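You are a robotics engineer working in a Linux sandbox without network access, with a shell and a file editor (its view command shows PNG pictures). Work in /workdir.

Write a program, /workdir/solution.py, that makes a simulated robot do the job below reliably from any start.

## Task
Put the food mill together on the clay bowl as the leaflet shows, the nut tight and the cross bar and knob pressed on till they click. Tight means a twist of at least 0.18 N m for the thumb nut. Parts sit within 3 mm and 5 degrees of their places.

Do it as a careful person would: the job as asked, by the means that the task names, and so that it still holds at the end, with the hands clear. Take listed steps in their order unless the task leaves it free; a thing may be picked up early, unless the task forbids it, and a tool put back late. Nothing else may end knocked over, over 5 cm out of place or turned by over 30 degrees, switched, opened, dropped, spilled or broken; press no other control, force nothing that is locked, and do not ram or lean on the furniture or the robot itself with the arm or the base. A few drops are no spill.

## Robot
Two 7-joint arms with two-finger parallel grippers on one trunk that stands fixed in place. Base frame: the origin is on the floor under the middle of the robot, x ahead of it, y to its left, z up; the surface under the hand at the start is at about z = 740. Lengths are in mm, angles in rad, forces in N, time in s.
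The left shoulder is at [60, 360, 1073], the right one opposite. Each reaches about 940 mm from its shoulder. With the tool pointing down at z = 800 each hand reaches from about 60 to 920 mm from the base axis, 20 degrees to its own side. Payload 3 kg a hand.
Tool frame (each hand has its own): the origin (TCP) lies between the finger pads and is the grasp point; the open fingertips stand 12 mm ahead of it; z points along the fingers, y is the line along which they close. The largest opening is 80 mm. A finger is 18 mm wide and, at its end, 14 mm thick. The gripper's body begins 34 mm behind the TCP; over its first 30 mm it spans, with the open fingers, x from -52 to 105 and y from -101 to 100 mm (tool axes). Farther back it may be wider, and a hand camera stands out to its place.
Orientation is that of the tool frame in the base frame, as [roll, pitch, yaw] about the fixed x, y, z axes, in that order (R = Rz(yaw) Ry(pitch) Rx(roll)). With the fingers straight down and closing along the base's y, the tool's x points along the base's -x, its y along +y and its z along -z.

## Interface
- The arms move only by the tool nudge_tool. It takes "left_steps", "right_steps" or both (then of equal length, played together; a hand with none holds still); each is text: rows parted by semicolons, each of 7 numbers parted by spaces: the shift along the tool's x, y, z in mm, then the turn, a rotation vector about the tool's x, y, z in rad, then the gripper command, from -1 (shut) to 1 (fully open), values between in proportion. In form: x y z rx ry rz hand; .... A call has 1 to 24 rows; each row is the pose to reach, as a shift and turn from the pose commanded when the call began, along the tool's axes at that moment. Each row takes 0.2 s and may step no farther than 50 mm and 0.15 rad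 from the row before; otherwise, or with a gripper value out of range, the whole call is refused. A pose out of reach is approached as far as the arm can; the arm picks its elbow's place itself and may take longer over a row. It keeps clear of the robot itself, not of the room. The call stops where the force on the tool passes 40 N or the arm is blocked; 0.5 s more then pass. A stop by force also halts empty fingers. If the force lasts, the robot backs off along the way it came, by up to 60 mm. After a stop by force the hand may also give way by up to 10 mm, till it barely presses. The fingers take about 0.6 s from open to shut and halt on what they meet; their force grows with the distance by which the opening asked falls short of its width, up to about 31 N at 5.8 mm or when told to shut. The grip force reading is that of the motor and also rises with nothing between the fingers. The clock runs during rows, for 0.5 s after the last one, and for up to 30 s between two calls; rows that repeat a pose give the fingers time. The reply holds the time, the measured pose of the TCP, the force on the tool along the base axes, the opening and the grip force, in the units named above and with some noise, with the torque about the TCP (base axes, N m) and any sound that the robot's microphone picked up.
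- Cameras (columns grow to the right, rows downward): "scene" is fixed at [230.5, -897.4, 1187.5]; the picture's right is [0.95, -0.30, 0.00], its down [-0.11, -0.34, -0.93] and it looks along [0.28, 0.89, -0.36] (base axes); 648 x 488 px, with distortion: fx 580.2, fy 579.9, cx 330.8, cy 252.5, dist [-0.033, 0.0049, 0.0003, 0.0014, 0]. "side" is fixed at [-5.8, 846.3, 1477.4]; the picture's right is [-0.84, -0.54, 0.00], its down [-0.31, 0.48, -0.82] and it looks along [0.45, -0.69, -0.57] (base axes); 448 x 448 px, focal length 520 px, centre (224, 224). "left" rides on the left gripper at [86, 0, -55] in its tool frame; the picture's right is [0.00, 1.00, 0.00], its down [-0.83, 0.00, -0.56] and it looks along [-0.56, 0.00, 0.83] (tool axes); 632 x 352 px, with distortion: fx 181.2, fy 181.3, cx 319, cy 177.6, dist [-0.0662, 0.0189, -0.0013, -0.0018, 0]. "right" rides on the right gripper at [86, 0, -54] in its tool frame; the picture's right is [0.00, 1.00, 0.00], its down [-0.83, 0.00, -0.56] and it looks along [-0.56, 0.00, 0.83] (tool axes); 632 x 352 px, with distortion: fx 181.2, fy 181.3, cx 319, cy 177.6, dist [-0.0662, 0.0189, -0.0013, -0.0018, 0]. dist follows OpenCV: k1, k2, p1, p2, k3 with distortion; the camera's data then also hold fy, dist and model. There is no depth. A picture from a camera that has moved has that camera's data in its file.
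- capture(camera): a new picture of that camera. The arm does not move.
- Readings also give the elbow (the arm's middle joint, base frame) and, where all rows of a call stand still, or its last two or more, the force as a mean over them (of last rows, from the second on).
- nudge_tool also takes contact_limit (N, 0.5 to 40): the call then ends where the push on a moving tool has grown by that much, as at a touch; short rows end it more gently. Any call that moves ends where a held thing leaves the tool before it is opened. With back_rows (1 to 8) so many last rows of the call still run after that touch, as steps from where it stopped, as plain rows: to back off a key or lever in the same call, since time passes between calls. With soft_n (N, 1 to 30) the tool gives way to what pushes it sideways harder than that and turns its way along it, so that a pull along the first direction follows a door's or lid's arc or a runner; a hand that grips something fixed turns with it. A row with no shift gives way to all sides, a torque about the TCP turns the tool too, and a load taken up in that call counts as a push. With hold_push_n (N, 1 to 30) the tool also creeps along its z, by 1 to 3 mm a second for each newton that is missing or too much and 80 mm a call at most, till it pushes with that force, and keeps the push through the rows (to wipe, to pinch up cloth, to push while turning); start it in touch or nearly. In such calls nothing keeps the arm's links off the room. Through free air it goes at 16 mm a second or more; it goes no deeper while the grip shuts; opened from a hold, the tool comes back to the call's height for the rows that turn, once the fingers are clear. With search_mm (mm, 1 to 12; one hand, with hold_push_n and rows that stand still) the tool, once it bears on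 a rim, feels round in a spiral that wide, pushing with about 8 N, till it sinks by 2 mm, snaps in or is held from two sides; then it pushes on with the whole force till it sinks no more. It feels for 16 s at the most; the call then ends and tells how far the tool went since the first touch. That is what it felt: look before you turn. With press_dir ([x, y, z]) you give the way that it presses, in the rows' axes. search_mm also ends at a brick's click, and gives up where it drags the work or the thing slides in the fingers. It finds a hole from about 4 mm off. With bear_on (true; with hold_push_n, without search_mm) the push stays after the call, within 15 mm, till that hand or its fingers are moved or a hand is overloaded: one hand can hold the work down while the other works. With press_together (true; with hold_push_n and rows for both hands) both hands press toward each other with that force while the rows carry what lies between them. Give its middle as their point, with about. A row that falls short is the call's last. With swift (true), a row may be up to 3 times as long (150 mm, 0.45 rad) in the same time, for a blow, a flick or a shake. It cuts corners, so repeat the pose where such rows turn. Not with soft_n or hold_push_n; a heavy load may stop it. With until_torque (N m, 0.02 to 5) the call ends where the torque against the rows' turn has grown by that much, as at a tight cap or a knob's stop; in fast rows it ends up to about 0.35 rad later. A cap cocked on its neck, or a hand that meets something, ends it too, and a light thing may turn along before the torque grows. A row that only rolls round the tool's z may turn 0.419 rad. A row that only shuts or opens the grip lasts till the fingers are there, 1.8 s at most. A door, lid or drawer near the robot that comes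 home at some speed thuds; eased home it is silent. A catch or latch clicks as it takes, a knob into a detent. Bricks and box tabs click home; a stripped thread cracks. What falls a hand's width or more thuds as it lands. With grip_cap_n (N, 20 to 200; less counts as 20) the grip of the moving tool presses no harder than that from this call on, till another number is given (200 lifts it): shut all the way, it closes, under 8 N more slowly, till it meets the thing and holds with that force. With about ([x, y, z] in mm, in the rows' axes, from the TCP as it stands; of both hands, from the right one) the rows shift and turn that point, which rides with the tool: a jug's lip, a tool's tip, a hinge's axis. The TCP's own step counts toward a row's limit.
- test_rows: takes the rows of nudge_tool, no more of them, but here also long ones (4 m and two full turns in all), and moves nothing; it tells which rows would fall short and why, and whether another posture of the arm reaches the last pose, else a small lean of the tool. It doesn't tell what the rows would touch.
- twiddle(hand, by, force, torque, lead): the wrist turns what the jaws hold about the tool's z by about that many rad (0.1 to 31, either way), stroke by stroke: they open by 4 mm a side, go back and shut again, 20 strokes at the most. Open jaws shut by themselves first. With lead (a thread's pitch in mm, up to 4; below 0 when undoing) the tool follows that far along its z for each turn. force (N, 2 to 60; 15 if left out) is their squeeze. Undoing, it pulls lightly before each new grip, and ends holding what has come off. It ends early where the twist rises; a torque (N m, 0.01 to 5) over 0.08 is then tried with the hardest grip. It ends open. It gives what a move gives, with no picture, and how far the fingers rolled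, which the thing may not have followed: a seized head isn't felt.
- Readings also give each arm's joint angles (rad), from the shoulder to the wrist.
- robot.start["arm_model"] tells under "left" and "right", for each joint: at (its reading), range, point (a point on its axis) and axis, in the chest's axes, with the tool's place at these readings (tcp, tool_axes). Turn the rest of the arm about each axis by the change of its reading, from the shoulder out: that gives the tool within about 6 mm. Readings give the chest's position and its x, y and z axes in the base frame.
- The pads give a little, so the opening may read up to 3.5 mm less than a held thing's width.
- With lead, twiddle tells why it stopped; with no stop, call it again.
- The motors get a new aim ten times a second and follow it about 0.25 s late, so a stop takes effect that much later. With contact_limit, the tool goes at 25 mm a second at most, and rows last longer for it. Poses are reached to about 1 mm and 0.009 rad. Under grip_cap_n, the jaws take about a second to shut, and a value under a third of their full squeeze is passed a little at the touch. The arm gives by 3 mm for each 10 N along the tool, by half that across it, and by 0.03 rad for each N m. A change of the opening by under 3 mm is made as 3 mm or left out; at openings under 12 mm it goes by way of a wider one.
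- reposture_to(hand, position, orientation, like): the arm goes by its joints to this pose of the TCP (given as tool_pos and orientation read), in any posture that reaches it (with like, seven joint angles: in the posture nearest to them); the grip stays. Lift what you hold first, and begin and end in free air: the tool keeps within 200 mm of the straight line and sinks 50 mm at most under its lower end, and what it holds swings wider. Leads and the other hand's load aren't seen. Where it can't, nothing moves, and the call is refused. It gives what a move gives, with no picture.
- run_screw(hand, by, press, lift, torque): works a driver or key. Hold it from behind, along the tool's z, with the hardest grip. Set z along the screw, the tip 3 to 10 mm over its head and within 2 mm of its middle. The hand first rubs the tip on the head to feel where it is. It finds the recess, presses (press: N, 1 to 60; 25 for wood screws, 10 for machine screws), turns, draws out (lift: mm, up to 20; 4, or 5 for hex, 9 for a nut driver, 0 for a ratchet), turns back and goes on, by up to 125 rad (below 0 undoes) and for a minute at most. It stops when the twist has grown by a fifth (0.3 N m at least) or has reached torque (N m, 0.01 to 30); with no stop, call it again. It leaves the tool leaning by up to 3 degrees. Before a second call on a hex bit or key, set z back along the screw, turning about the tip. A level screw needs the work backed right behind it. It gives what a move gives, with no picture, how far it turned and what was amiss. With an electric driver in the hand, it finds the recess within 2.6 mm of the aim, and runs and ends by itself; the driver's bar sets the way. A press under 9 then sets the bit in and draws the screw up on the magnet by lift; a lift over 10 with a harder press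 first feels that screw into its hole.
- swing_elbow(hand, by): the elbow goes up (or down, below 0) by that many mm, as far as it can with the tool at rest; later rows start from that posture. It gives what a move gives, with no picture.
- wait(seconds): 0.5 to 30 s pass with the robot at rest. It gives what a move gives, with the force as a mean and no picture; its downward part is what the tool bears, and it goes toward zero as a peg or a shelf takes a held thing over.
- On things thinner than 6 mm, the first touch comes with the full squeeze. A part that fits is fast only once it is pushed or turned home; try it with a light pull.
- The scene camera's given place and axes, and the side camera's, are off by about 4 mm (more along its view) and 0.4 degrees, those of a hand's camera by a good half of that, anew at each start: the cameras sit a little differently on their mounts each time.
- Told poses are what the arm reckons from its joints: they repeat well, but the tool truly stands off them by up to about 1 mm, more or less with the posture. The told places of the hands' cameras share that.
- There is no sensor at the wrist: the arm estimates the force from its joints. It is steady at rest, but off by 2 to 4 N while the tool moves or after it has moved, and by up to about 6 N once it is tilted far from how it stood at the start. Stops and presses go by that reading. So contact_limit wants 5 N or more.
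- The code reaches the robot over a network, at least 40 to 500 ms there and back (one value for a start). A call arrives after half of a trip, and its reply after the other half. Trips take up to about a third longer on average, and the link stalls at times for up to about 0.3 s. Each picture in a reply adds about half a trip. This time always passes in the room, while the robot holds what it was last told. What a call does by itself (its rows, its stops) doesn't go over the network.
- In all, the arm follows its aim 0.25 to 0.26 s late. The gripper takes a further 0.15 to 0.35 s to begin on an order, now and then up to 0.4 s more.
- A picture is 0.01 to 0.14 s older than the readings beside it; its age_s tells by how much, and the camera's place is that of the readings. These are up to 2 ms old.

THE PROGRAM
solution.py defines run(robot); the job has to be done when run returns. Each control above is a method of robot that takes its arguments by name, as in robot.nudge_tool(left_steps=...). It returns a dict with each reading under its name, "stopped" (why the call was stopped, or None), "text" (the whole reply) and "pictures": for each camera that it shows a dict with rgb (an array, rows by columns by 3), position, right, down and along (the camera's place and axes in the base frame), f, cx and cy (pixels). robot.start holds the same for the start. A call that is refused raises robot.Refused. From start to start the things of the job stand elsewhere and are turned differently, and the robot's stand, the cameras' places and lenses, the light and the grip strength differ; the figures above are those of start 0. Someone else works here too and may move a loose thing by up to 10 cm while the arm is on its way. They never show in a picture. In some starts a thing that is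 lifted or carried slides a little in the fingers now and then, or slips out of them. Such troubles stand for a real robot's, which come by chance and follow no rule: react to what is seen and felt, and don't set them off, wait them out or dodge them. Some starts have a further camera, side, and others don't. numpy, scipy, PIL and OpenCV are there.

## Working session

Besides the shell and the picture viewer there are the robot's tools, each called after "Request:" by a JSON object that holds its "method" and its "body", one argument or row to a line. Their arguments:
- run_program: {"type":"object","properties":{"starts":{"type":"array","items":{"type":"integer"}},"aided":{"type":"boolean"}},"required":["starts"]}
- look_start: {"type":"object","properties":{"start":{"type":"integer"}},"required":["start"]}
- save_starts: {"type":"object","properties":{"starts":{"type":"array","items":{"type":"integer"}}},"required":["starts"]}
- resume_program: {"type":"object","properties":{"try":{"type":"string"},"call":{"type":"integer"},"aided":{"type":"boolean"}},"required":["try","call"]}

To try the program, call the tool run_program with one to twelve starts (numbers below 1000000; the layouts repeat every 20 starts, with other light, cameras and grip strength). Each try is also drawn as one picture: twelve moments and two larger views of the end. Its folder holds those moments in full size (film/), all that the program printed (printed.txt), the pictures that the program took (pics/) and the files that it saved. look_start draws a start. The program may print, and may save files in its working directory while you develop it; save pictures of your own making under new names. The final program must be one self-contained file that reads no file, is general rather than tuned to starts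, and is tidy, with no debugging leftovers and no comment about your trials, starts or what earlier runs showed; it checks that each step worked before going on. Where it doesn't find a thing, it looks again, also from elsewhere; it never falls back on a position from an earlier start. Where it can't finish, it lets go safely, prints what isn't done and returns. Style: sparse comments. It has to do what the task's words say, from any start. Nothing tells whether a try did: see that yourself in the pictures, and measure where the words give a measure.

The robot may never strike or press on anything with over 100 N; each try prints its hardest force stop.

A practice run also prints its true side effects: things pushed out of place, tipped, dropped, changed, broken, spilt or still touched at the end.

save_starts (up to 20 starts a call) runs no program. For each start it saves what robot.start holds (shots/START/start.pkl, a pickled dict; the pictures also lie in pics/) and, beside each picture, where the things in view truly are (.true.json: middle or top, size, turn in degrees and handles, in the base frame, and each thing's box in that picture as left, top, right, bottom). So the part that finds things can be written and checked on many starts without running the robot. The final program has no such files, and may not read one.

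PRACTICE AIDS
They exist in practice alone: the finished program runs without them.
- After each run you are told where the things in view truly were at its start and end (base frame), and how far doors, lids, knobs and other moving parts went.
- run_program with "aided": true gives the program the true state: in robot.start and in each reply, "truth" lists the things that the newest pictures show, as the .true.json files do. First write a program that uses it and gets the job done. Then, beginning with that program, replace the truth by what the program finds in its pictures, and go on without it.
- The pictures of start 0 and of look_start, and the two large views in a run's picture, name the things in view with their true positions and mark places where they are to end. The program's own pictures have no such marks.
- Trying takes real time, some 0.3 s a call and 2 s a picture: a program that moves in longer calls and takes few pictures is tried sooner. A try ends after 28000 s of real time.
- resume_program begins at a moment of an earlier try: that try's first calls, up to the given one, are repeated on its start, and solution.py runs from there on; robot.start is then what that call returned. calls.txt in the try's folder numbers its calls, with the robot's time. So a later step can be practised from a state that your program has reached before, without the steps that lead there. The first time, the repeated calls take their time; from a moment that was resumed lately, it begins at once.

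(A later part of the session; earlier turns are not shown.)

```bash
cd /workdir && ls -lt dev | head; ls -d runs/02[5-9]*; for r in runs/027* runs/028* runs/029*; do echo == $r; head -c 3500 $r/printed.txt; done; ls -t dev/*.py | head -6 | while read f; do case $f in *x1*|*e1[0-2]*) echo "## $f"; cat $f;; esac; done
```

```text
total 100
-rw-r--r-- 1 agent agent 5267 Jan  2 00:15 lib.py
-rw-r--r-- 1 agent agent 2914 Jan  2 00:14 hooks.py
-rw-r--r-- 1 agent agent 1183 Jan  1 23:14 x1.py
-rw-r--r-- 1 agent agent 1473 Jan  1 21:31 p2.py
-rw-r--r-- 1 agent agent 1079 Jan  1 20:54 p1.py
-rw-r--r-- 1 agent agent  380 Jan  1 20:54 build.py
-rw-r--r-- 1 agent agent  489 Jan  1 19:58 data.py
-rw-r--r-- 1 agent agent 2940 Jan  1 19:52 arm1.py
-rw-r--r-- 1 agent agent 1284 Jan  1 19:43 e12.py
runs/025_start8
runs/026_start0
runs/026_start1
runs/026_start11
runs/026_start12
runs/026_start16
runs/026_start3
runs/026_start4
runs/026_start8
runs/027_start12
runs/028_start12
runs/029_start12
== runs/027_start12
start yaw -45 z 897.7 tw 0.05 TF [ 0.   1.3 -0.2] HF [-0.8  0.6 -1.6] paddle 85 arm -89 nut -43 z 880.0 rel 6.0 at [550.0, 129.0]
press yaw -46 z 897.6 tw 0.05 TF [-1.1  1.6  4.4] HF [-0.8  0.8 -1.8] paddle 85 arm -89 nut -43 z 880.0 rel 6.0 at [550.0, 130.0]
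crank yaw -46 z 897.6 tw 0.06 TF [-0.7  1.5  3.8] HF [-0.9  0.4 -1.5] paddle 85 arm -93 nut -43 z 880.0 rel 2.0 at [550.0, 130.0]
s0 yaw -67 z 897.5 tw 0.07 TF [-1.8  2.   5.1] HF [-1.   0.3 -1.4] paddle 85 arm -93 nut -63 z 880.0 rel 2.0 at [551.0, 129.0]
s0 yaw -87 z 897.4 tw 0.03 TF [-1.2  0.8  5.4] HF [-0.4  0.4 -1.6] paddle 85 arm -93 nut -84 z 880.0 rel 2.0 at [551.0, 129.0]
s0 yaw -109 z 897.1 tw 0.05 TF [-1.5  2.3  3.7] HF [-0.7  0.2 -1.5] paddle 81 arm -94 nut -105 z 880.0 rel 5.0 at [550.0, 129.0]
s0 yaw -129 z 897.0 tw 0.04 TF [-1.4  2.3  3.7] HF [-0.6  0.3 -1.2] paddle 77 arm -97 nut -126 z 880.0 rel 6.0 at [550.0, 129.0]
open yaw -130 z 895.1 tw 0.04 TF [ 0.1  0.5 -0.8] HF [-0.5  0.3 -1.2] paddle 77 arm -96 nut -126 z 880.0 rel 7.0 at [550.0, 129.0]
press yaw -46 z 898.3 tw 0.04 TF [-0.8  0.7  5.8] HF [-0.6  0.5 -1.8] paddle 77 arm -96 nut -126 z 879.0 rel 7.0 at [551.0, 129.0]
s1 yaw -67 z 897.2 tw 0.04 TF [-1.7  2.4  4.3] HF [-0.5  0.6 -2.1] paddle 78 arm -96 nut -134 z 879.0 rel 6.0 at [551.0, 129.0]
s1 yaw -88 z 897.2 tw 0.04 TF [1.3 0.2 4. ] HF [-0.5  0.5 -1.9] paddle 78 arm -96 nut -155 z 879.0 rel 6.0 at [551.0, 129.0]
s1 yaw -109 z 897.1 tw 0.02 TF [ 1.2 -0.6  4.1] HF [-0.3  0.6 -1.8] paddle 77 arm -96 nut -176 z 879.0 rel 7.0 at [550.0, 129.0]
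s1 yaw -130 z 897.0 tw 0.01 TF [-1.6  1.4  4. ] HF [-0.1  0.7 -2.2] paddle 77 arm -97 nut 163 z 879.0 rel 6.0 at [551.0, 129.0]
open yaw -130 z 897.0 tw 0.04 TF [-0.4  0.1  0.1] HF [-0.6  0.7 -2.2] paddle 77 arm -97 nut 163 z 879.0 rel 6.0 at [551.0, 129.0]
press yaw -46 z 897.7 tw 0.04 TF [-1.8  1.3  6.7] HF [-0.5  0.4 -2. ] paddle 76 arm -97 nut 156 z 879.0 rel 7.0 at [551.0, 129.0]
s2 yaw -67 z 897.6 tw 0.04 TF [-1.   0.1  6.7] HF [-0.5  0.4 -1.9] paddle 76 arm -97 nut 135 z 879.0 rel 7.0 at [551.0, 129.0]
s2 yaw -87 z 897.6 tw 0.28 TF [ 2.1 -0.1  5.1] HF [-4.1  0.1 -2. ] paddle 74 arm -99 nut 116 z 879.0 rel 7.0 at [551.0, 129.0]
open yaw -87 z 897.6 tw 0.08 TF [-0.3  0.2 -0.6] HF [-1.1  0.8 -1.3] paddle 76 arm -97 nut 118 z 879.0 rel 7.0 at [551.0, 129.0]
== runs/028_start12
pin 7.0 yaw -46 z 897.6 tw 0.07 TF [-0.1  1.1 -0.1] HF [-1.   0.8 -1.6] paddle 87 arm -87 nut -41 z 880.0 rel 6.0 at [550.0, 129.0] 0 1
push yaw -46 z 897.5 tw 0.12 TF [-0.1  6.9  1.3] HF [-1.6 -2.8 -1.8] paddle 88 arm -87 nut -41 z 880.0 rel 5.0 at [551.0, 128.0] 1 1
s0 yaw -66 z 897.5 tw 0.11 TF [0.8 5.  0. ] HF [-1.5 -3.3 -1.5] paddle 88 arm -87 nut -62 z 880.0 rel 5.0 at [551.0, 128.0] 0 1
s0 yaw -87 z 897.3 tw 0.11 TF [0.2 4.3 0.7] HF [-1.5 -3.6 -1.7] paddle 88 arm -87 nut -82 z 880.0 rel 5.0 at [551.0, 128.0] 0 1
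s0 yaw -109 z 897.7 tw 0.07 TF [-0.7  1.9 -0.2] HF [-0.9 -2.1 -2. ] paddle 96 arm -87 nut -86 z 880.0 rel -3.0 at [551.0, 128.0] 0 1
s0 yaw -130 z 897.5 tw 0.05 TF [-2.7  2.2 -0.8] HF [-0.6 -2.  -2.2] paddle 91 arm -88 nut -107 z 880.0 rel 1.0 at [552.0, 129.0] 0 1
open yaw -129 z 897.4 tw 0.09 TF [0.3 0.9 0.7] HF [-1.3  1.1 -1.7] paddle 91 arm -88 nut -107 z 880.0 rel 1.0 at [552.0, 129.0] 0 1
push yaw -46 z 897.8 tw 0.09 TF [-0.2  6.   0.5] HF [-1.2 -2.6 -1.2] paddle 91 arm -87 nut -113 z 880.0 rel 2.0 at [551.0, 128.0] 0 1
s1 yaw -67 z 897.8 tw 0.10 TF [1.5 6.4 1.8] HF [-1.4 -3.  -0.8] paddle 91 arm -87 nut -133 z 879.0 rel 2.0 at [551.0, 128.0] 0 1
s1 yaw -88 z 897.7 tw 0.09 TF [2.  5.2 0.2] HF [-1.2 -2.6 -0.5] paddle 91 arm -87 nut -154 z 879.0 rel 2.0 at [551.0, 127.0] 0 1
s1 yaw -108 z 897.6 tw 0.12 TF [ 0.8  5.3 -0.7] HF [-1.6 -2.8  0.6] paddle 91 arm -87 nut -175 z 879.0 rel 2.0 at [551.0, 127.0] 0 1
s1 yaw -130 z 897.6 tw 0.12 TF [ 0.8  5.8 -0.9] HF [-1.6 -2.7  0.9] paddle 91 arm -87 nut 164 z 879.0 rel 2.0 at [551.0, 127.0] 0 1
open yaw -130 z 898.4 tw 0.02 TF [-0.7  0.3 -0.3] HF [-0.3  1.   0.8] paddle 91 arm -87 nut 163 z 879.0 rel 2.0 at [550.0, 129.0] 0 1
push yaw -46 z 898.5 tw 0.02 TF [1.7 5.3 0.1] HF [-0.2 -2.5  0.7] paddle 91 arm -87 nut 158 z 879.0 rel 2.0 at [551.0, 128.0] 1 1
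s2 yaw -67 z 898.3 tw 0.14 TF [ 0.1  4.2 -0.1] HF [-1.9 -2.6  0.7] paddle 90 arm -88 nut 137 z 879.0 rel 2.0 at [552.0, 128.0] 1 1
s2 yaw -87 z 898.5 tw 0.30 TF [ 5.   2.3 -0.4] HF [-4.3 -2.8  1.5] paddle 89 arm -89 nut 119 z 879.0 rel 2.0 at [552.0, 128.0] 1 1
open yaw -87 z 898.2 tw 0.10 TF [ 0.5  0.2 -0.7] HF [-1.5  1.3  1.6] paddle 90 arm -88 nut 120 z 879.0 rel 2.0 at [552.0, 129.0] 0 0
fork yaw -87 z 898.2 tw 0.09 TF [ 0.6  0.1 -0.6] HF [-1.3  0.7 -1.3] paddle 90 arm -88 nut 120 z 879.0 rel 2.0 at [551.0, 129.0] 0 0
v yaw -53 z 897.9 tw 0.15 TF [ 1.  -0.3 -0.9] HF [-2.3  0.7 -1.3] paddle 88 arm -90 nut 113 z 879.0 rel 2.0 at [551.0, 129.0] 0 0
v yaw -60 z 898.0 tw 0.19 TF [ 1.1  0.9 -0.7] HF [-2.8  0.4 -1.2] paddle 88 arm -90 nut 106 z 879.0 rel 2.0 at [551.0, 129.0] 0 0
v yaw -67 z 898.0 tw 0.19 TF [ 1.4 -0.7 -0.1] HF [-2.9  1.1 -1.2] paddle 88 arm -90 nut 99 z 879.0 rel 2.0 at [551.0, 129.0] 0 0
v yaw -73 z 898.0 tw 0.19 TF [ 1.   1.1 -0.3] HF [-2.8  0.9 -1.7] paddle 88 arm -90 nut 92 z 879.0 rel 2.0 at [551.0, 129.0] 0 0
v yaw -80 z 898.0 tw 0.23 TF [ 3.  -0.8 -0.1] HF [-3.5  1.3 -1. ] paddle 88 arm -90 nut 86 z 879.0 rel 2.0 at [551.0, 129.0] 0 0
v yaw -87 z 898.0 tw 0.26 TF [ 2.8  0.6 -1. ] HF [-3.8  0.1 -1. ] paddle 88 arm -90 nut 79 z 879.0 rel 2.0 at [551.0, 129.0] 0 0
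open yaw -87 z 897.9 tw 0.10 TF [ 0.3  0.3 -1.4] HF [-1.5  0.8 -0.9] paddle 89 arm -89 nut 79 z 879.0 rel 2.0 at [551.0, 129.0] 0 0
== runs/029_start12
## dev/x1.py
def run(robot):
    job=JOB[0]=Job(Spy(robot)); T,H=job.arms
    T.opening,H.opening=33,13
    shaft=vec(550.7,130.0,797.8); towards=math.radians(-90.4)+0.05
    wrench=holding_poses(shaft,towards)[1].raised(-1.5)
    F=open('x.txt','w')
    def tr(tag):
        r=robot.capture(camera='left'); t={x['name'].split()[-1]:x for x in r['truth']}
        print(tag,'yaw %.0f'%math.degrees(Pose(R=T.pose.R@DOWN).yaw),'tw %.2f'%bearing(),'Tz %.2f'%T.reading('ft_torque')[2],'gap %.1f'%T.gap,'TF',T.reading('force'),'HF',H.reading('force'),'Hx %.1f'%H.pose.p[0],'pad',t['paddle']['yaw'],'nut-pad %.0f'%wrap(t['nut']['yaw']-t['paddle']['yaw'],360),'z',t['nut']['foot_top_z'][0],T.heard,file=F,flush=True)
    def bearing(): return H.reading("force") @ level(towards - math.pi / 2) * CRANK_PIN / 1000
    for stroke,cap in enumerate((20,20,20,20,20,20,26,200,200)):
        T.jaws(SHUT,grip_cap_n=cap); tr('shut %d'%cap)
        n=2 if stroke<1 else 8
        for k in range(n):
            T.roll(1.46/n,until_torque=1.5); tr(f's{stroke}')
            if stroke==2 and k in(3,6): T.nudge([T.aim]*15); tr('wait')
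        T.jaws(33); tr('open')
        T.roll_to(wrench.moved(spin=STROKE*UP))
```

```bash
cd /workdir && wc -l src/*.py && cat src/h_job.py
```

```text
   96 src/a_geom.py
  122 src/b_shape.py
  161 src/c_parts.py
  281 src/d_vision.py
  192 src/e_arm.py
  166 src/f_plan.py
  186 src/g_scene.py
  613 src/h_job.py
 1817 total


# ---------------------------------------------------------------- the job

Option = collections.namedtuple("Option", "cost arm tool grip goal")
SURVEY = ((380, 110, 0), (680, 130, 0), (760, 430, 0), (600, 470, -1.2))
SECOND_SURVEY = ((450, 0, 0.6), (620, 20, -0.6), (700, 290, 0.6), (420, 330, -0.7))
TAPS = [r * level(2 * math.pi * k / count) for r, count in ((0, 1), (1.2, 6), (0, 1), (2.3, 8)) for k in range(count)]
STROKE = 0.73
SNUG, TIGHT_ENOUGH, TIGHT = 0.15, 0.22, 0.28


class Job:
    def __init__(self, robot):
        readings = dict(robot.start)
        self.arms = [Arm(robot, name, readings) for name in ("left", "right")]
        self.scene = Scene()
        self.tried, self.regrips, self.strokes, self.centred = [], collections.Counter(), 0, False

    # ---- getting about

    def fits_through(self, arm, tool, cloud, margin):
        gaps = list(clearance(arm, tool, arm.gap, cloud))
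        if arm.load:
            bulk, pose = arm.load.kind.bulk, tool @ arm.held
            gaps += [box_gap(pose.inv(cloud), bulk.min(0), bulk.max(0)), pose(bulk)[:, 2].min() - TABLE]
        return min(gaps) > margin

    def obstacles(self, arm, near=None):
        return self.scene.cloud(near, [arm.load.kind] if arm.load else [])

    def travel(self, arm, goal, pause=0):
        """Goes over whatever lies between, and carries no higher than it has to."""
        start, cloud, pace = arm.aim, self.obstacles(arm), 24.0 if arm.load else 40.0
        far = norm((goal.p - start.p)[:2]) > 110 or start.apart(goal)[1] > 0.5
        floor = min(start.p[2], goal.p[2])
        if far and arm.load:
            hang = start.p[2] - (start @ arm.held)(arm.load.kind.bulk)[:, 2].min()
            floor = max(floor, self.scene.loose_top(arm.load.kind) + 12 + hang)
        elif far:
            floor = max(floor, TABLE + 125 if LEAFLET in self.scene.poses else 1075)
        path, needs = [start] + arm.swing(start, goal.at_height(start.p[2]), pace), []
        for pose in path:
            near = cloud[np.linalg.norm(cloud[:, :2] - pose.p[:2], axis=1) < 420]
            z = max(floor, near[:, 2].max(initial=0) + 120)
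            while z > floor and self.fits_through(arm, pose.at_height(max(z - 12, floor)), near, 20 if far else 9):
                z = max(z - 12, floor)
            needs.append(min(z, 1120))
        needs[0], needs[-1] = max(needs[0], start.p[2] * (not far)), max(needs[-1], goal.p[2])
        heights = [min(max(needs[:k + 2]), max(needs[max(k - 1, 0):])) for k in range(len(path))]
        stations = [start] + [pose.at_height(z) for pose, z in zip(path, heights)] + [goal]
        arm.follow([pose for a, b in zip(stations, stations[1:]) if max(a.apart(b)) > 1e-3
                    for pose in straight(a, b, pace + 1)] + [goal] * pause or [goal])

    def park(self, arm):
        if not arm.parked:
            self.travel(arm, arm.rest)

    def make_way(self, arm):
        for other in self.arms:
            if other is not arm:
                self.park(other)

    def look_from(self, arm, tool, offsets):
        """Views from beside and above the tool pose, each drawn in and raised as far as it takes."""
        self.make_way(arm)
        views, cloud = [], self.obstacles(arm, tool.p)
        for aside, above in offsets:
            pose = tool.moved(aside * unit(tool.R[:, 1] * (1, 1, 0)) + above * UP)
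            for _ in range(20):
                if arm.skeleton(pose)[2] < 0 and norm((pose.p - arm.shoulder)[:2]) > 500:
                    pose = pose.moved(8 * unit((arm.shoulder - pose.p) * (1, 1, 0)))
            while pose.p[2] < 1100 and not self.fits_through(arm, pose, cloud, 12):
                pose = pose.raised(10)
            with contextlib.suppress(OutOfReach):
                self.travel(arm, pose, pause=2)
            views.append(arm.look())
        return views

    def survey(self, stations=SURVEY):
        views = []
        for arm in self.arms:
            self.make_way(arm)
            arm.opening, shots = WIDE, []
            for x, y, yaw in stations:
                with contextlib.suppress(OutOfReach):
                    self.travel(arm, hand_pose((x, y * arm.side, 1075), yaw * arm.side, -0.17), pause=2)
                shots.append(arm.shot())
            self.park(arm)
            shots.append(arm.shot())
            if arm.mount is MOUNT:
                arm.calibrate(shots)
            views += [arm.view(*shot) for shot in shots]
        self.scene.survey(views)

    def require(self, *kinds):
        for stations in (SURVEY, SECOND_SURVEY, None):
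            missing = [kind.name for kind in kinds if kind not in self.scene.poses]
            if not missing:
                return
            if stations is None:
                raise Trouble(f"the {missing[0]} was not found")
            self.survey(stations)

    # ---- planning

    def takings(self, part, start, poses=None):
        """Ways to grip the part where it lies, the easiest first."""
        kind, options = part.kind, []
        cloud = self.scene.cloud(start.p, poses={**(poses or {}), kind: start})
        grips = [grip for grip in part.grips if grip.takes == kind.posture(start)]
        for arm, pose, grip in itertools.product(self.arms, twins(kind, start), grips):
            tool = pose @ grip.pose
            cost = grip.bother + strain(arm, tool, grip.opening, cloud)
            if cost < math.inf:
                cost += 1.5 * sum(np.all(np.less(tool.apart(other), (30, 0.4))) for other in self.tried)
                options.append(Option(cost, arm, tool, grip, None))
        return sorted(options, key=first)

    def placings(self, part, takings, goals, poses=None):
        """Those of the takings that can bring the part to one of the goals, the easiest first."""
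        if not goals:
            return takings
        takings = [taking for taking in takings if taking.grip.leaves == part.kind.posture(goals[0])
                   and (taking.grip.final or on_table(goals[0]))]
        cloud, costs, options = self.scene.cloud(goals[0].p, [part.kind], poses), {}, []

        def rated(arm, grip, goal):
            tool = (part.release(grip, goal) @ grip.pose).raised(3)
            key = (arm.name, grip.opening, *np.round([*tool.p, *30 * tool.R.ravel()]))
            if key not in costs:
                costs[key] = strain(arm, tool, grip.opening, cloud)
            return costs[key], goal

        for taking in takings:
            cost, goal = min((rated(taking.arm, taking.grip, goal) for goal in goals), key=first)
            if cost < math.inf:
                options.append(taking._replace(cost=taking.cost + cost, goal=goal))
        return sorted(options, key=first)

    def free_places(self, kind, posture, near):
        """For a few spots of bare table, the poses in which the thing has room there. Handy spots come first."""
        scene, hull = self.scene, cv2.convexHull(np.float32(self.scene.table))
        cloud = np.vstack([scene.cloud(without=[kind])] + [seat(HOPPER.bulk) for seat in scene.seats(PARTS[HOPPER])])[::3]
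        tree, rest = KDTree(cloud[:, :2]), kind.rests[posture]
        outline, rated, chosen = rest(kind.bulk[::3]), [], []
        for spot in itertools.product(range(300, 900, 35), range(-560, 561, 35)):
            room = (np.linalg.norm(cloud[:, :2] - spot, axis=1) - 0.7 * np.minimum(cloud[:, 2] - TABLE, 100)).min()
            reach = max(norm(arm.shoulder[:2] - spot) for arm in self.arms)
            if room > 25 and cv2.pointPolygonTest(hull, spot, True) > 70:
                rated.append((max(reach - 700, 0) - min(room, 110) + 0.1 * norm(near[:2] - spot), spot))
        for _, spot in sorted(rated):
            if len(chosen) < 6 and all(math.dist(spot, other) > 100 for other in chosen):
                spins = [upright((*spot, 0), yaw) for yaw in round_yaws()]
                places = [spin @ rest for spin in spins if tree.query(spin(outline)[:, :2])[0].min() > 20]
                if places:
                    chosen.append(spot)
                    yield places

    def first_in_reach(self, part, options):
        for option in sorted(options, key=first)[:60:3]:
            _, arm, tool, grip, goal = option
            self.make_way(arm)
            end = tool if goal is None else part.release(grip, goal) @ grip.pose
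            if arm.reaches(tool.raised(110), tool, tool.raised(110), end.raised(80), end):
                return option
        return None

    def relays(self, part, takings, posture):
        """Ways to put the part on the table in that posture, at places from which there is a way on."""
        kind, relays = part.kind, []
        for places in self.free_places(kind, posture, self.scene.poses[kind].p):
            for goals in [places] if kind.turns == ROUND and posture == STANDING else [[place] for place in places[::2]]:
                if there := self.placings(part, takings, goals)[:6]:
                    stood = [upright((*there[0].goal.p[:2], TABLE), yaw) for yaw in round_yaws()]
                    onward = self.placings(part, self.takings(part, there[0].goal),
                                           self.scene.seats(part) if posture == STANDING else stood)
                    relays += [option._replace(cost=option.cost + best.cost) for option in there for best in onward[:1]]
            if len(relays) > 10:
                break
        note("relays", kind, posture, [(round(o[0], 1), o[1].name) for o in sorted(relays, key=first)[:2]])  # dev
        return relays

    def plan(self, part):
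        """A way straight to the part's seat, else to a better place or posture on the table."""
        takings, seats = self.takings(part, self.scene.poses[part.kind]), self.scene.seats(part)
        direct = self.placings(part, takings, seats) if seats else []
        note("options", part.kind, len(takings), [(round(o[0], 1), o[1].name) for o in direct[:2]])  # dev
        choice = self.first_in_reach(part, [option for option in direct if option.cost < 8])
        for posture in sorted({taking.grip.leaves for taking in takings}):
            choice = choice or self.first_in_reach(part, direct + self.relays(part, takings, posture))
        if not choice:
            raise Trouble(f"there is no way to take the {part.kind.name}")
        return choice

    def teams(self, shaft, towards, cloud):
        """The arms that could hold the crank and turn the nut, the easiest pair first."""
        fork, wrench = holding_poses(shaft, towards)
        teams = []
        for holder, turner in itertools.permutations(self.arms):
            cost = strain(holder, fork, 30, cloud) + strain(holder, backed(fork, 50), 30, cloud)
            cost += max(strain(turner, wrench.moved(spin=k * STROKE * UP), 36, cloud) for k in (-1, 1))
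            cost += abs(wrap(heading(holder.shoulder - shaft) - towards)) ** 2
            cost += 4 * max(0, math.cos(heading(turner.shoulder - shaft) - towards))
            if cost < math.inf:
                teams.append((cost, holder, turner))
        return sorted(teams, key=first)

    def choose_hopper_yaw(self):
        """The crank has to point at an arm that can hold it, and the handle must not bar the way to the parts."""
        scene, rated = self.scene, []
        seat, takings = (scene.poses[BOWL] @ PARTS[HOPPER].seat).p, self.takings(PARTS[HOPPER], scene.poses[HOPPER])
        for yaw in round_yaws():
            mill = {HOPPER: upright(seat, yaw)}
            teams = self.teams(seat + 6 * UP, yaw, scene.cloud(seat, [k for k in PARTS if k is not HOPPER], mill))
            if not teams:
                continue
            cost, bulk = teams[0][0], mill[HOPPER](HOPPER.bulk[::4])
            for kind in (k for k in PARTS if k is not HOPPER and k in scene.poses):
                points = scene.poses[kind](kind.bulk[::4])
                apart = np.linalg.norm(points[:, None, :2] - bulk[:, :2], axis=2).min()
                if apart < 130:
                    taking = self.takings(PARTS[kind], scene.poses[kind], mill)
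                    cost += min(taking[0].cost if taking else 20, 20) - 1.5 + 30 * (apart < 8)
            placing = self.placings(PARTS[HOPPER], takings, list(mill.values()))
            rated.append((cost + min(placing[0].cost if placing else 8, 8), yaw, teams[0][1]))
        note("yaws", [(round(c, 1), round(math.degrees(y))) for c, y, _ in sorted(rated, key=first)[:4]])  # dev
        for _, yaw, holder in sorted(rated, key=first):
            fork = holding_poses(seat + 6 * UP, yaw)[0]
            if holder.reaches(backed(fork, 50).raised(60), backed(fork, 50), fork):
                return yaw
        raise Trouble("no arm could hold the crank")

    def barred_part(self):
        """A part that a hand can take now, but hardly when its turn comes and the mill stands in the way."""
        scene = self.scene
        mill = {BOWL: upright(scene.poses[BOWL].p, scene.hopper_yaw)}
        for kind, part in PARTS.items():
            start = scene.poses.get(kind)
            if start:
                now, later = (np.mean(([o.cost for o in self.takings(part, start, poses)] + [20] * 5)[:5])
                              for poses in ({}, mill))
                if later > max(now + 2, 7):
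                    return part
            mill[kind] = mill[part.base] @ part.seat
        return None

    # ---- taking and placing

    def approach(self, part):
        """Brings a hand over the part, and tells how to take it from where it lies now."""
        kind, scene = part.kind, self.scene
        for _ in range(5):
            self.require(BOWL, kind)
            option = self.plan(part)
            arm, expected = option.arm, scene.poses[kind]
            arm.opening = option.grip.opening
            self.tried.append(option.tool)
            if not any(scene.spot(kind, self.look_from(arm, option.tool, offsets))
                       for offsets in (((-35, 85), (35, 85), (0, 45)), ((40, 170), (-40, 150)))):
                del scene.poses[kind]
                continue
            seen = alike(kind, scene.poses[kind], expected)
            tool = seen @ expected.inv @ option.tool
            shift, angle = seen.apart(expected)
            if shift < 15 and angle < 0.25 and strain(arm, tool, arm.opening, scene.cloud(tool.p)) < math.inf:
                return option._replace(tool=tool)
        raise Trouble(f"the {kind.name} is not where a hand can take it")

    def grasp(self, kind, arm, tool, grip, squeeze=200):
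        arm.settle(backed(tool, 30))
        note("grasp", kind, tool)  # dev
        if arm.feel(tool, tool.R[:, 2], 3.5, 7) > 3:
            raise Trouble(f"something is in the way to the {kind.name}")
        arm.grip, arm.held = grip, Pose(arm.pose.inv(tool.p) * (1, 0, 1)) @ grip.pose.inv
        arm.jaws(SHUT, grip_cap_n=squeeze)
< truncated lines 287-291 >
... and tells whether it sits well."""
        if arm.load.kind is SPRING:
            return True
        support, held = measure_hold(arm.load.kind, arm.held, views)
        if support > 0.33:
            arm.held = held
        return support > 0.33 and held.apart(arm.grip.pose.inv)[1] < 0.13

    def let_go(self, arm, pose):
        self.scene.poses[arm.load.kind] = pose
        arm.jaws(arm.grip.opening)
        arm.move(backed(arm.aim, 45), 12)

    def set_down(self, arm, goal):
        pose = arm.load.release(arm.grip, goal)
        self.check_load(arm, self.look_from(arm, pose @ arm.held.inv, ((0, 35),)))
        tool = pose @ arm.held.inv
        arm.move(tool.raised(16), 10)
        arm.feel(tool.raised(-4), -UP, 1.8, 6)
        self.let_go(arm, goal)

    def line_up(self, arm, goal):
        """Measures the held part and its seat, and brings the one over the other."""
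        part, kind, scene = arm.load, arm.load.kind, self.scene
        top = scene.cloud(without=set(THINGS) - {BOWL, *scene.mill})[:, 2].max()
        hover, side = max(part.lead, top - goal.p[2]) + 18, np.sign(arm.held.p[1])
        asides = (0, 65 * side, 130 * side) if kind is HOPPER else (-32, 32, 0)
        views = self.look_from(arm, goal @ arm.held.inv, [(aside, hover + 8 * (aside != 0)) for aside in asides])
        if not self.check_load(arm, views) and self.regrips[kind] < 2:
            self.regrips[kind] += 1
            raise Trouble(f"the {kind.name} has shifted in the fingers")
        views = [view.without((view.tool @ arm.held)(kind.bulk)) for view in views]
        if kind is not HOPPER:
            scene.spot_mill(views, ears_hidden=kind is BAR)
        elif not scene.spot(BOWL, views):
            raise Trouble("the bowl is not where it was")
        if PADDLE in scene.mill:
            scene.refine(CRANK if kind is KNOB else PADDLE, views)
        seat = scene.seat_like(part, goal)
        tool = seat @ arm.held.inv
        note("seat", kind, seat, tool)  # dev
        self.travel(arm, tool.raised(hover))
        arm.settle(tool.raised(max(part.lead, arm.grip.drop) + 4), 12)
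        return seat

    def lower(self, arm, seat):
        """Lowers the part, tapping round where it is blocked. Tells whether it has gone in."""
        part, tool = arm.load, seat @ arm.held.inv
        end = arm.grip.drop or -1.5
        for count, tap in enumerate(TAPS[:part.taps]):
            aim = tool.moved(tap, 0.013 * (0, 1, -1)[count % 3] * UP)
            if count:
                arm.follow([arm.aim.raised(3), aim.at_height(arm.aim.p[2] + 3)])
            short = end + arm.feel(aim.raised(end), -UP, 1.8, 9 if part.clicks else 6)
            note("down", part.kind, tap, short)  # dev
            if short < max(part.leeway, end + 4):
                return True
        arm.move(arm.aim.at_height(tool.p[2] + part.lead + 18), 5)
        return False

    def press_home(self, arm):
        limits = [14, 18, 22, 26, 30]
        while "snap" not in arm.heard and "click" not in arm.heard:
            if not limits:
                raise Trouble(f"the {arm.load.kind.name} did not click")
            limit = limits.pop(0)
            arm.feel(arm.aim.raised(-6 - 0.35 * limit), -UP, 1.2, limit)
            note("press", limit, arm.heard, arm.pose)  # dev
        self.scene.fast.add(arm.load.kind)

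    def insert(self, arm, goal):
        part, arm.heard = arm.load, ""
        for _ in range(2):
            seat = self.line_up(arm, goal)
            if self.lower(arm, seat):
                break
        else:
            raise Trouble(f"the {part.kind.name} does not go on")
        if part.clicks:
            self.press_home(arm)
        self.let_go(arm, seat)

    def bring(self, part):
        """Takes the part to its seat, or to a better place on the table."""
        _, arm, tool, grip, goal = self.approach(part)
        self.grasp(part.kind, arm, tool, grip)
        arm.load = part
        arm.move(arm.aim.raised(25), 6)
        if on_table(goal):
            self.set_down(arm, goal)
        else:
            self.insert(arm, goal)

    def nearest_arm(self, point):
        return min(self.arms, key=lambda arm: (arm.parked, norm(arm.shoulder - point)))

    def confirm(self, part):
        """Looks whether the part sits in its place. If it doesn't, it counts as a loose thing again."""
        scene, kind = self.scene, part.kind
        middle = scene.poses[kind](kind.middle)
        arm = self.nearest_arm(middle)
        for offsets in (((35, 85), (-35, 85)), ((75, 75), (-75, 75), (0, 55))):
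            sits = scene.inspect(part, self.look_from(arm, Pose(middle, arm.aim.R), offsets))
            if sits:
                break
        scene.mill = [other for other in scene.mill if other is not kind]
        if kind in scene.fast or (sits and not part.clicks):
            scene.mill = [*(scene.mill or [BOWL]), kind]
        elif sits is None:
            del scene.poses[kind]
        return kind in scene.mill

    def mount(self, part):
        scene, kind = self.scene, part.kind
        for _ in range(7):
            if not (kind in scene.poses and scene.over_bowl(scene.poses[kind]) and self.confirm(part)):
                self.bring(part)
            elif kind is NUT and kind not in scene.fast:
                self.tighten()
            else:
                return
        raise Trouble(f"the {kind.name} does not stay in its place")

    # ---- the nut

    def fork_crank(self, shaft, towards):
        """One hand takes the crank's pin between its fingers and swings it over the bar. Tells both hands' roles."""
        fork, _ = holding_poses(shaft, self.scene.poses[CRANK].yaw)
        for _, holder, turner in self.teams(shaft, towards, self.scene.cloud(shaft)):
            self.make_way(holder)
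            if holder.reaches(backed(fork, 50).raised(60), backed(fork, 50), fork):
                break
        else:
            raise Trouble("no arm can hold the crank")
        holder.opening = 30
        self.travel(holder, backed(fork, 50))
        holder.settle(backed(fork, 30))
        if holder.feel(fork, fork.R[:, 2], 4, 8) > 4:
            raise Trouble("something is in the way to the crank's pin")
        holder.jaws(13)
        holder.move(holding_poses(shaft, towards)[0], 4)
        self.scene.poses[CRANK] = upright(self.scene.poses[CRANK].p, towards)
        return holder, turner

    def stroke(self, holder, turner, wrench, outward, snug):
        """Turns the nut on, and tells the greatest twist, which shows in the force of the pin on the holding hand.

        Till the nut is snug, a push toward the gripped pin keeps the crank square on the shaft. After that the mill
        creeps along the fingers under the load, and a swing of the barely open fingers round the nut brings it back.
        """
        def bearing():
            return holder.reading("force") @ np.cross(outward, UP) * CRANK_PIN / 1000

        pushing = not snug and self.strokes > 8
        if pushing != (holder.opening == SHUT):
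            holder.jaws(SHUT if pushing else 13, grip_cap_n=20)
        for side in (-1, 1) if snug else (1,):
            turner.roll_to(wrench.raised(-min(0.2 * self.strokes, 1.5)).moved(spin=side * STROKE * UP))
        rest, twists, steps = bearing(), [], 8 if snug else 2
        turner.jaws(SHUT, grip_cap_n=200 if snug else 20)
        if turner.gap < 20:
            self.strokes = 0
            raise Trouble("the nut is not on its stud")
        self.strokes += 1
        if pushing:
            turner.move(turner.aim.moved(4 * outward))
        for _ in range(steps):
            stopped = turner.roll(2 * STROKE / steps, until_torque=0.6)
            twists.append(bearing() - rest)
            if stopped or twists[-1] > (TIGHT if snug else SNUG):
                break
        if pushing:
            turner.move(turner.aim.moved(-4 * outward))
        turner.jaws(28 if snug else 33)
        note("stroke", self.strokes, twists, holder.gap)  # dev
        return max(twists)

    def tighten(self):
        """The nut counts as tight once it has resisted several strokes running: the first bite may ease off again."""
        scene = self.scene
        shaft, towards = scene.poses[PADDLE].p, scene.poses[HOPPER].yaw + 0.03
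        holder, turner = self.fork_crank(shaft, towards)
        wrench = holding_poses(shaft, towards)[1]
        turner.opening = 36
        self.travel(turner, wrench.raised(60))
        turner.settle(wrench.raised(25))
        if turner.feel(wrench, -UP, 4, 8) > 3:
            raise Trouble("something is in the way to the nut")
        peaks = [0.0]
        while min(peaks[-3:]) < TIGHT and min(peaks[-5:]) < TIGHT_ENOUGH:
            if len(peaks) > 50:
                raise Trouble("the nut does not get tight")
            peaks.append(self.stroke(holder, turner, wrench, level(towards), max(peaks[-2:]) > SNUG))
        scene.fast.add(NUT)
        self.clear_hands()

    # ---- taking up play

    def centre(self, part, riders, offsets, off_centre, enough):
        """Slides the part, and the riders with it, to the middle of what bears them. Tells whether they got there."""
        scene, kind = self.scene, part.kind
        for _ in range(5):
            option = self.first_in_reach(part, self.takings(part, scene.poses[kind]))
            if option is None:
                break
            _, arm, tool, grip, _ = option
            arm.opening = grip.opening
            views = self.look_from(arm, Pose(scene.poses[kind](kind.middle), tool.R), offsets)
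            scene.spot_mill(views)
            off = off_centre(views)
            note("off", kind, off)  # dev
            if norm(off) < enough:
                return True
            tool = scene.poses[kind] @ grip.pose
            self.travel(arm, backed(tool, 45))
            self.grasp(kind, arm, tool, grip, squeeze=20)
            arm.move(arm.aim.moved(off + 0.4 * unit(off)), 5)
            scene.poses.update({rider: scene.poses[rider].moved(off) for rider in riders})
            arm.jaws(grip.opening)
            arm.move(backed(arm.aim, 45), 12)
        return False

    def centre_paddle(self):
        """The sieve has play in the hopper, and the cross bar goes on best over a shaft that stands in the middle."""
        self.centre(PARTS[PADDLE], (SIEVE, PADDLE), ((40, 80), (-40, 80), (0, 70)), self.scene.paddle_off_centre, 1.0)

    def centre_mill(self):
        if not self.centre(MILL_BY_BAR, PARTS, ((-110, 76), (110, 76), (0, 76)), self.scene.mill_off_centre, 1.2):
            raise Trouble("the mill can't be set in the middle of the bowl")
        self.centred = True

    # ---- when things go wrong

    def look_for_lost(self, arm):
        """Looks where the part has come down. Over the bowl it may have fallen into its place."""
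        scene, part, pose = self.scene, arm.lost, arm.pose @ arm.held
        note("SLIP", part.kind, pose)  # dev
        arm.lost, arm.opening = None, arm.grip.opening
        if scene.over_bowl(pose) and scene.seats(part):
            scene.poses[part.kind] = scene.seat_like(part, pose)
            arm.move(arm.aim.raised(40), 12)
            return
        scene.poses[part.kind] = below = upright(pose.at_height(TABLE).p, pose.yaw)
        arm.move(arm.aim.raised(40), 12)
        above = hand_pose(below.p, heading(below.p - arm.shoulder), -0.17)
        if not scene.spot(part.kind, self.look_from(arm, above, ((-90, 190), (90, 190), (0, 150)))):
            del scene.poses[part.kind]

    def put_aside(self, arm):
        part, grip = arm.load, arm.grip
        arm.move(arm.aim.raised(part.lead + 20), 8)
        for places in self.free_places(part.kind, grip.leaves, arm.aim.p):
            cloud = self.scene.cloud(places[0].p, [part.kind])
            cost, goal = min(((strain(arm, (part.release(grip, goal) @ grip.pose).raised(3), grip.opening, cloud), goal)
                              for goal in places), key=first)
            if cost < math.inf:
                self.set_down(arm, goal)
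                return
        raise Trouble(f"there is no room to put the {part.kind.name} down")

    def clear_hands(self):
        """Puts down what the hands carry, and takes them away, the more upright one first."""
        for arm in sorted(self.arms, key=lambda arm: arm.aim.R[2, 2]):
            if arm.load:
                self.put_aside(arm)
            elif not arm.parked and arm.aim.p[2] < TABLE + 200:
                arm.jaws(max(arm.opening, min(arm.gap + 14, WIDE), 30))
                arm.move(backed(arm.aim, 50), 10)
            self.park(arm)

    def persist(self, step, *arguments):
        """Tries the step again after a trouble, unless the same one keeps coming up."""
        troubles = collections.Counter()
        while True:
            try:
                if lost := [arm for arm in self.arms if arm.lost]:
                    self.look_for_lost(lost[0])
                elif troubles:
                    self.clear_hands()
                    if sum(troubles.values()) > 1:
                        self.survey()
                return step(*arguments)
            except Trouble as trouble:
                note("TROUBLE", str(trouble))  # dev
                troubles[str(trouble)] += 1
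                if troubles[str(trouble)] > (6 if isinstance(trouble, Slip) else 3) or sum(troubles.values()) > 12:
                    raise
                print(f"Trying again: {trouble}.")

    def give_up(self):
        with contextlib.suppress(Trouble):
            self.clear_hands()
        for arm in self.arms:
            with contextlib.suppress(Trouble):
                if arm.load:
                    arm.feel(arm.aim.at_height(TABLE), -UP, 5, 7)
                    self.let_go(arm, arm.pose @ arm.held)
                self.park(arm)

    # ---- the whole

    def prepare(self):
        self.require(BOWL, HOPPER)
        for _ in range(3):
            self.scene.hopper_yaw = self.choose_hopper_yaw()
            if (part := self.barred_part()) is None:
                return
            self.bring(part)

    def assemble(self):
        self.persist(self.prepare)
        for part in PARTS.values():
            self.persist(self.mount, part)
            if part.kind is PADDLE:
                self.persist(self.centre_paddle)
        self.persist(self.centre_mill)
        self.persist(self.clear_hands)

    def left_to_do(self):
        steps = [f"fit the {kind.name}" for kind in PARTS if kind not in self.scene.mill]
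        steps += ["tighten the nut"] * (NUT not in self.scene.fast) + ["centre the mill"] * (not self.centred)
        return steps + [f"take the {arm.name} hand away" for arm in self.arms if not arm.parked]


def run(robot):
    job = Job(robot)
    try:
        job.assemble()
    except Trouble as trouble:
        job.give_up()
        print(f"Stopped because {trouble}. Not done: {', '.join(job.left_to_do()) or 'nothing'}.")
    else:
        print("The food mill stands assembled on the bowl.")
```

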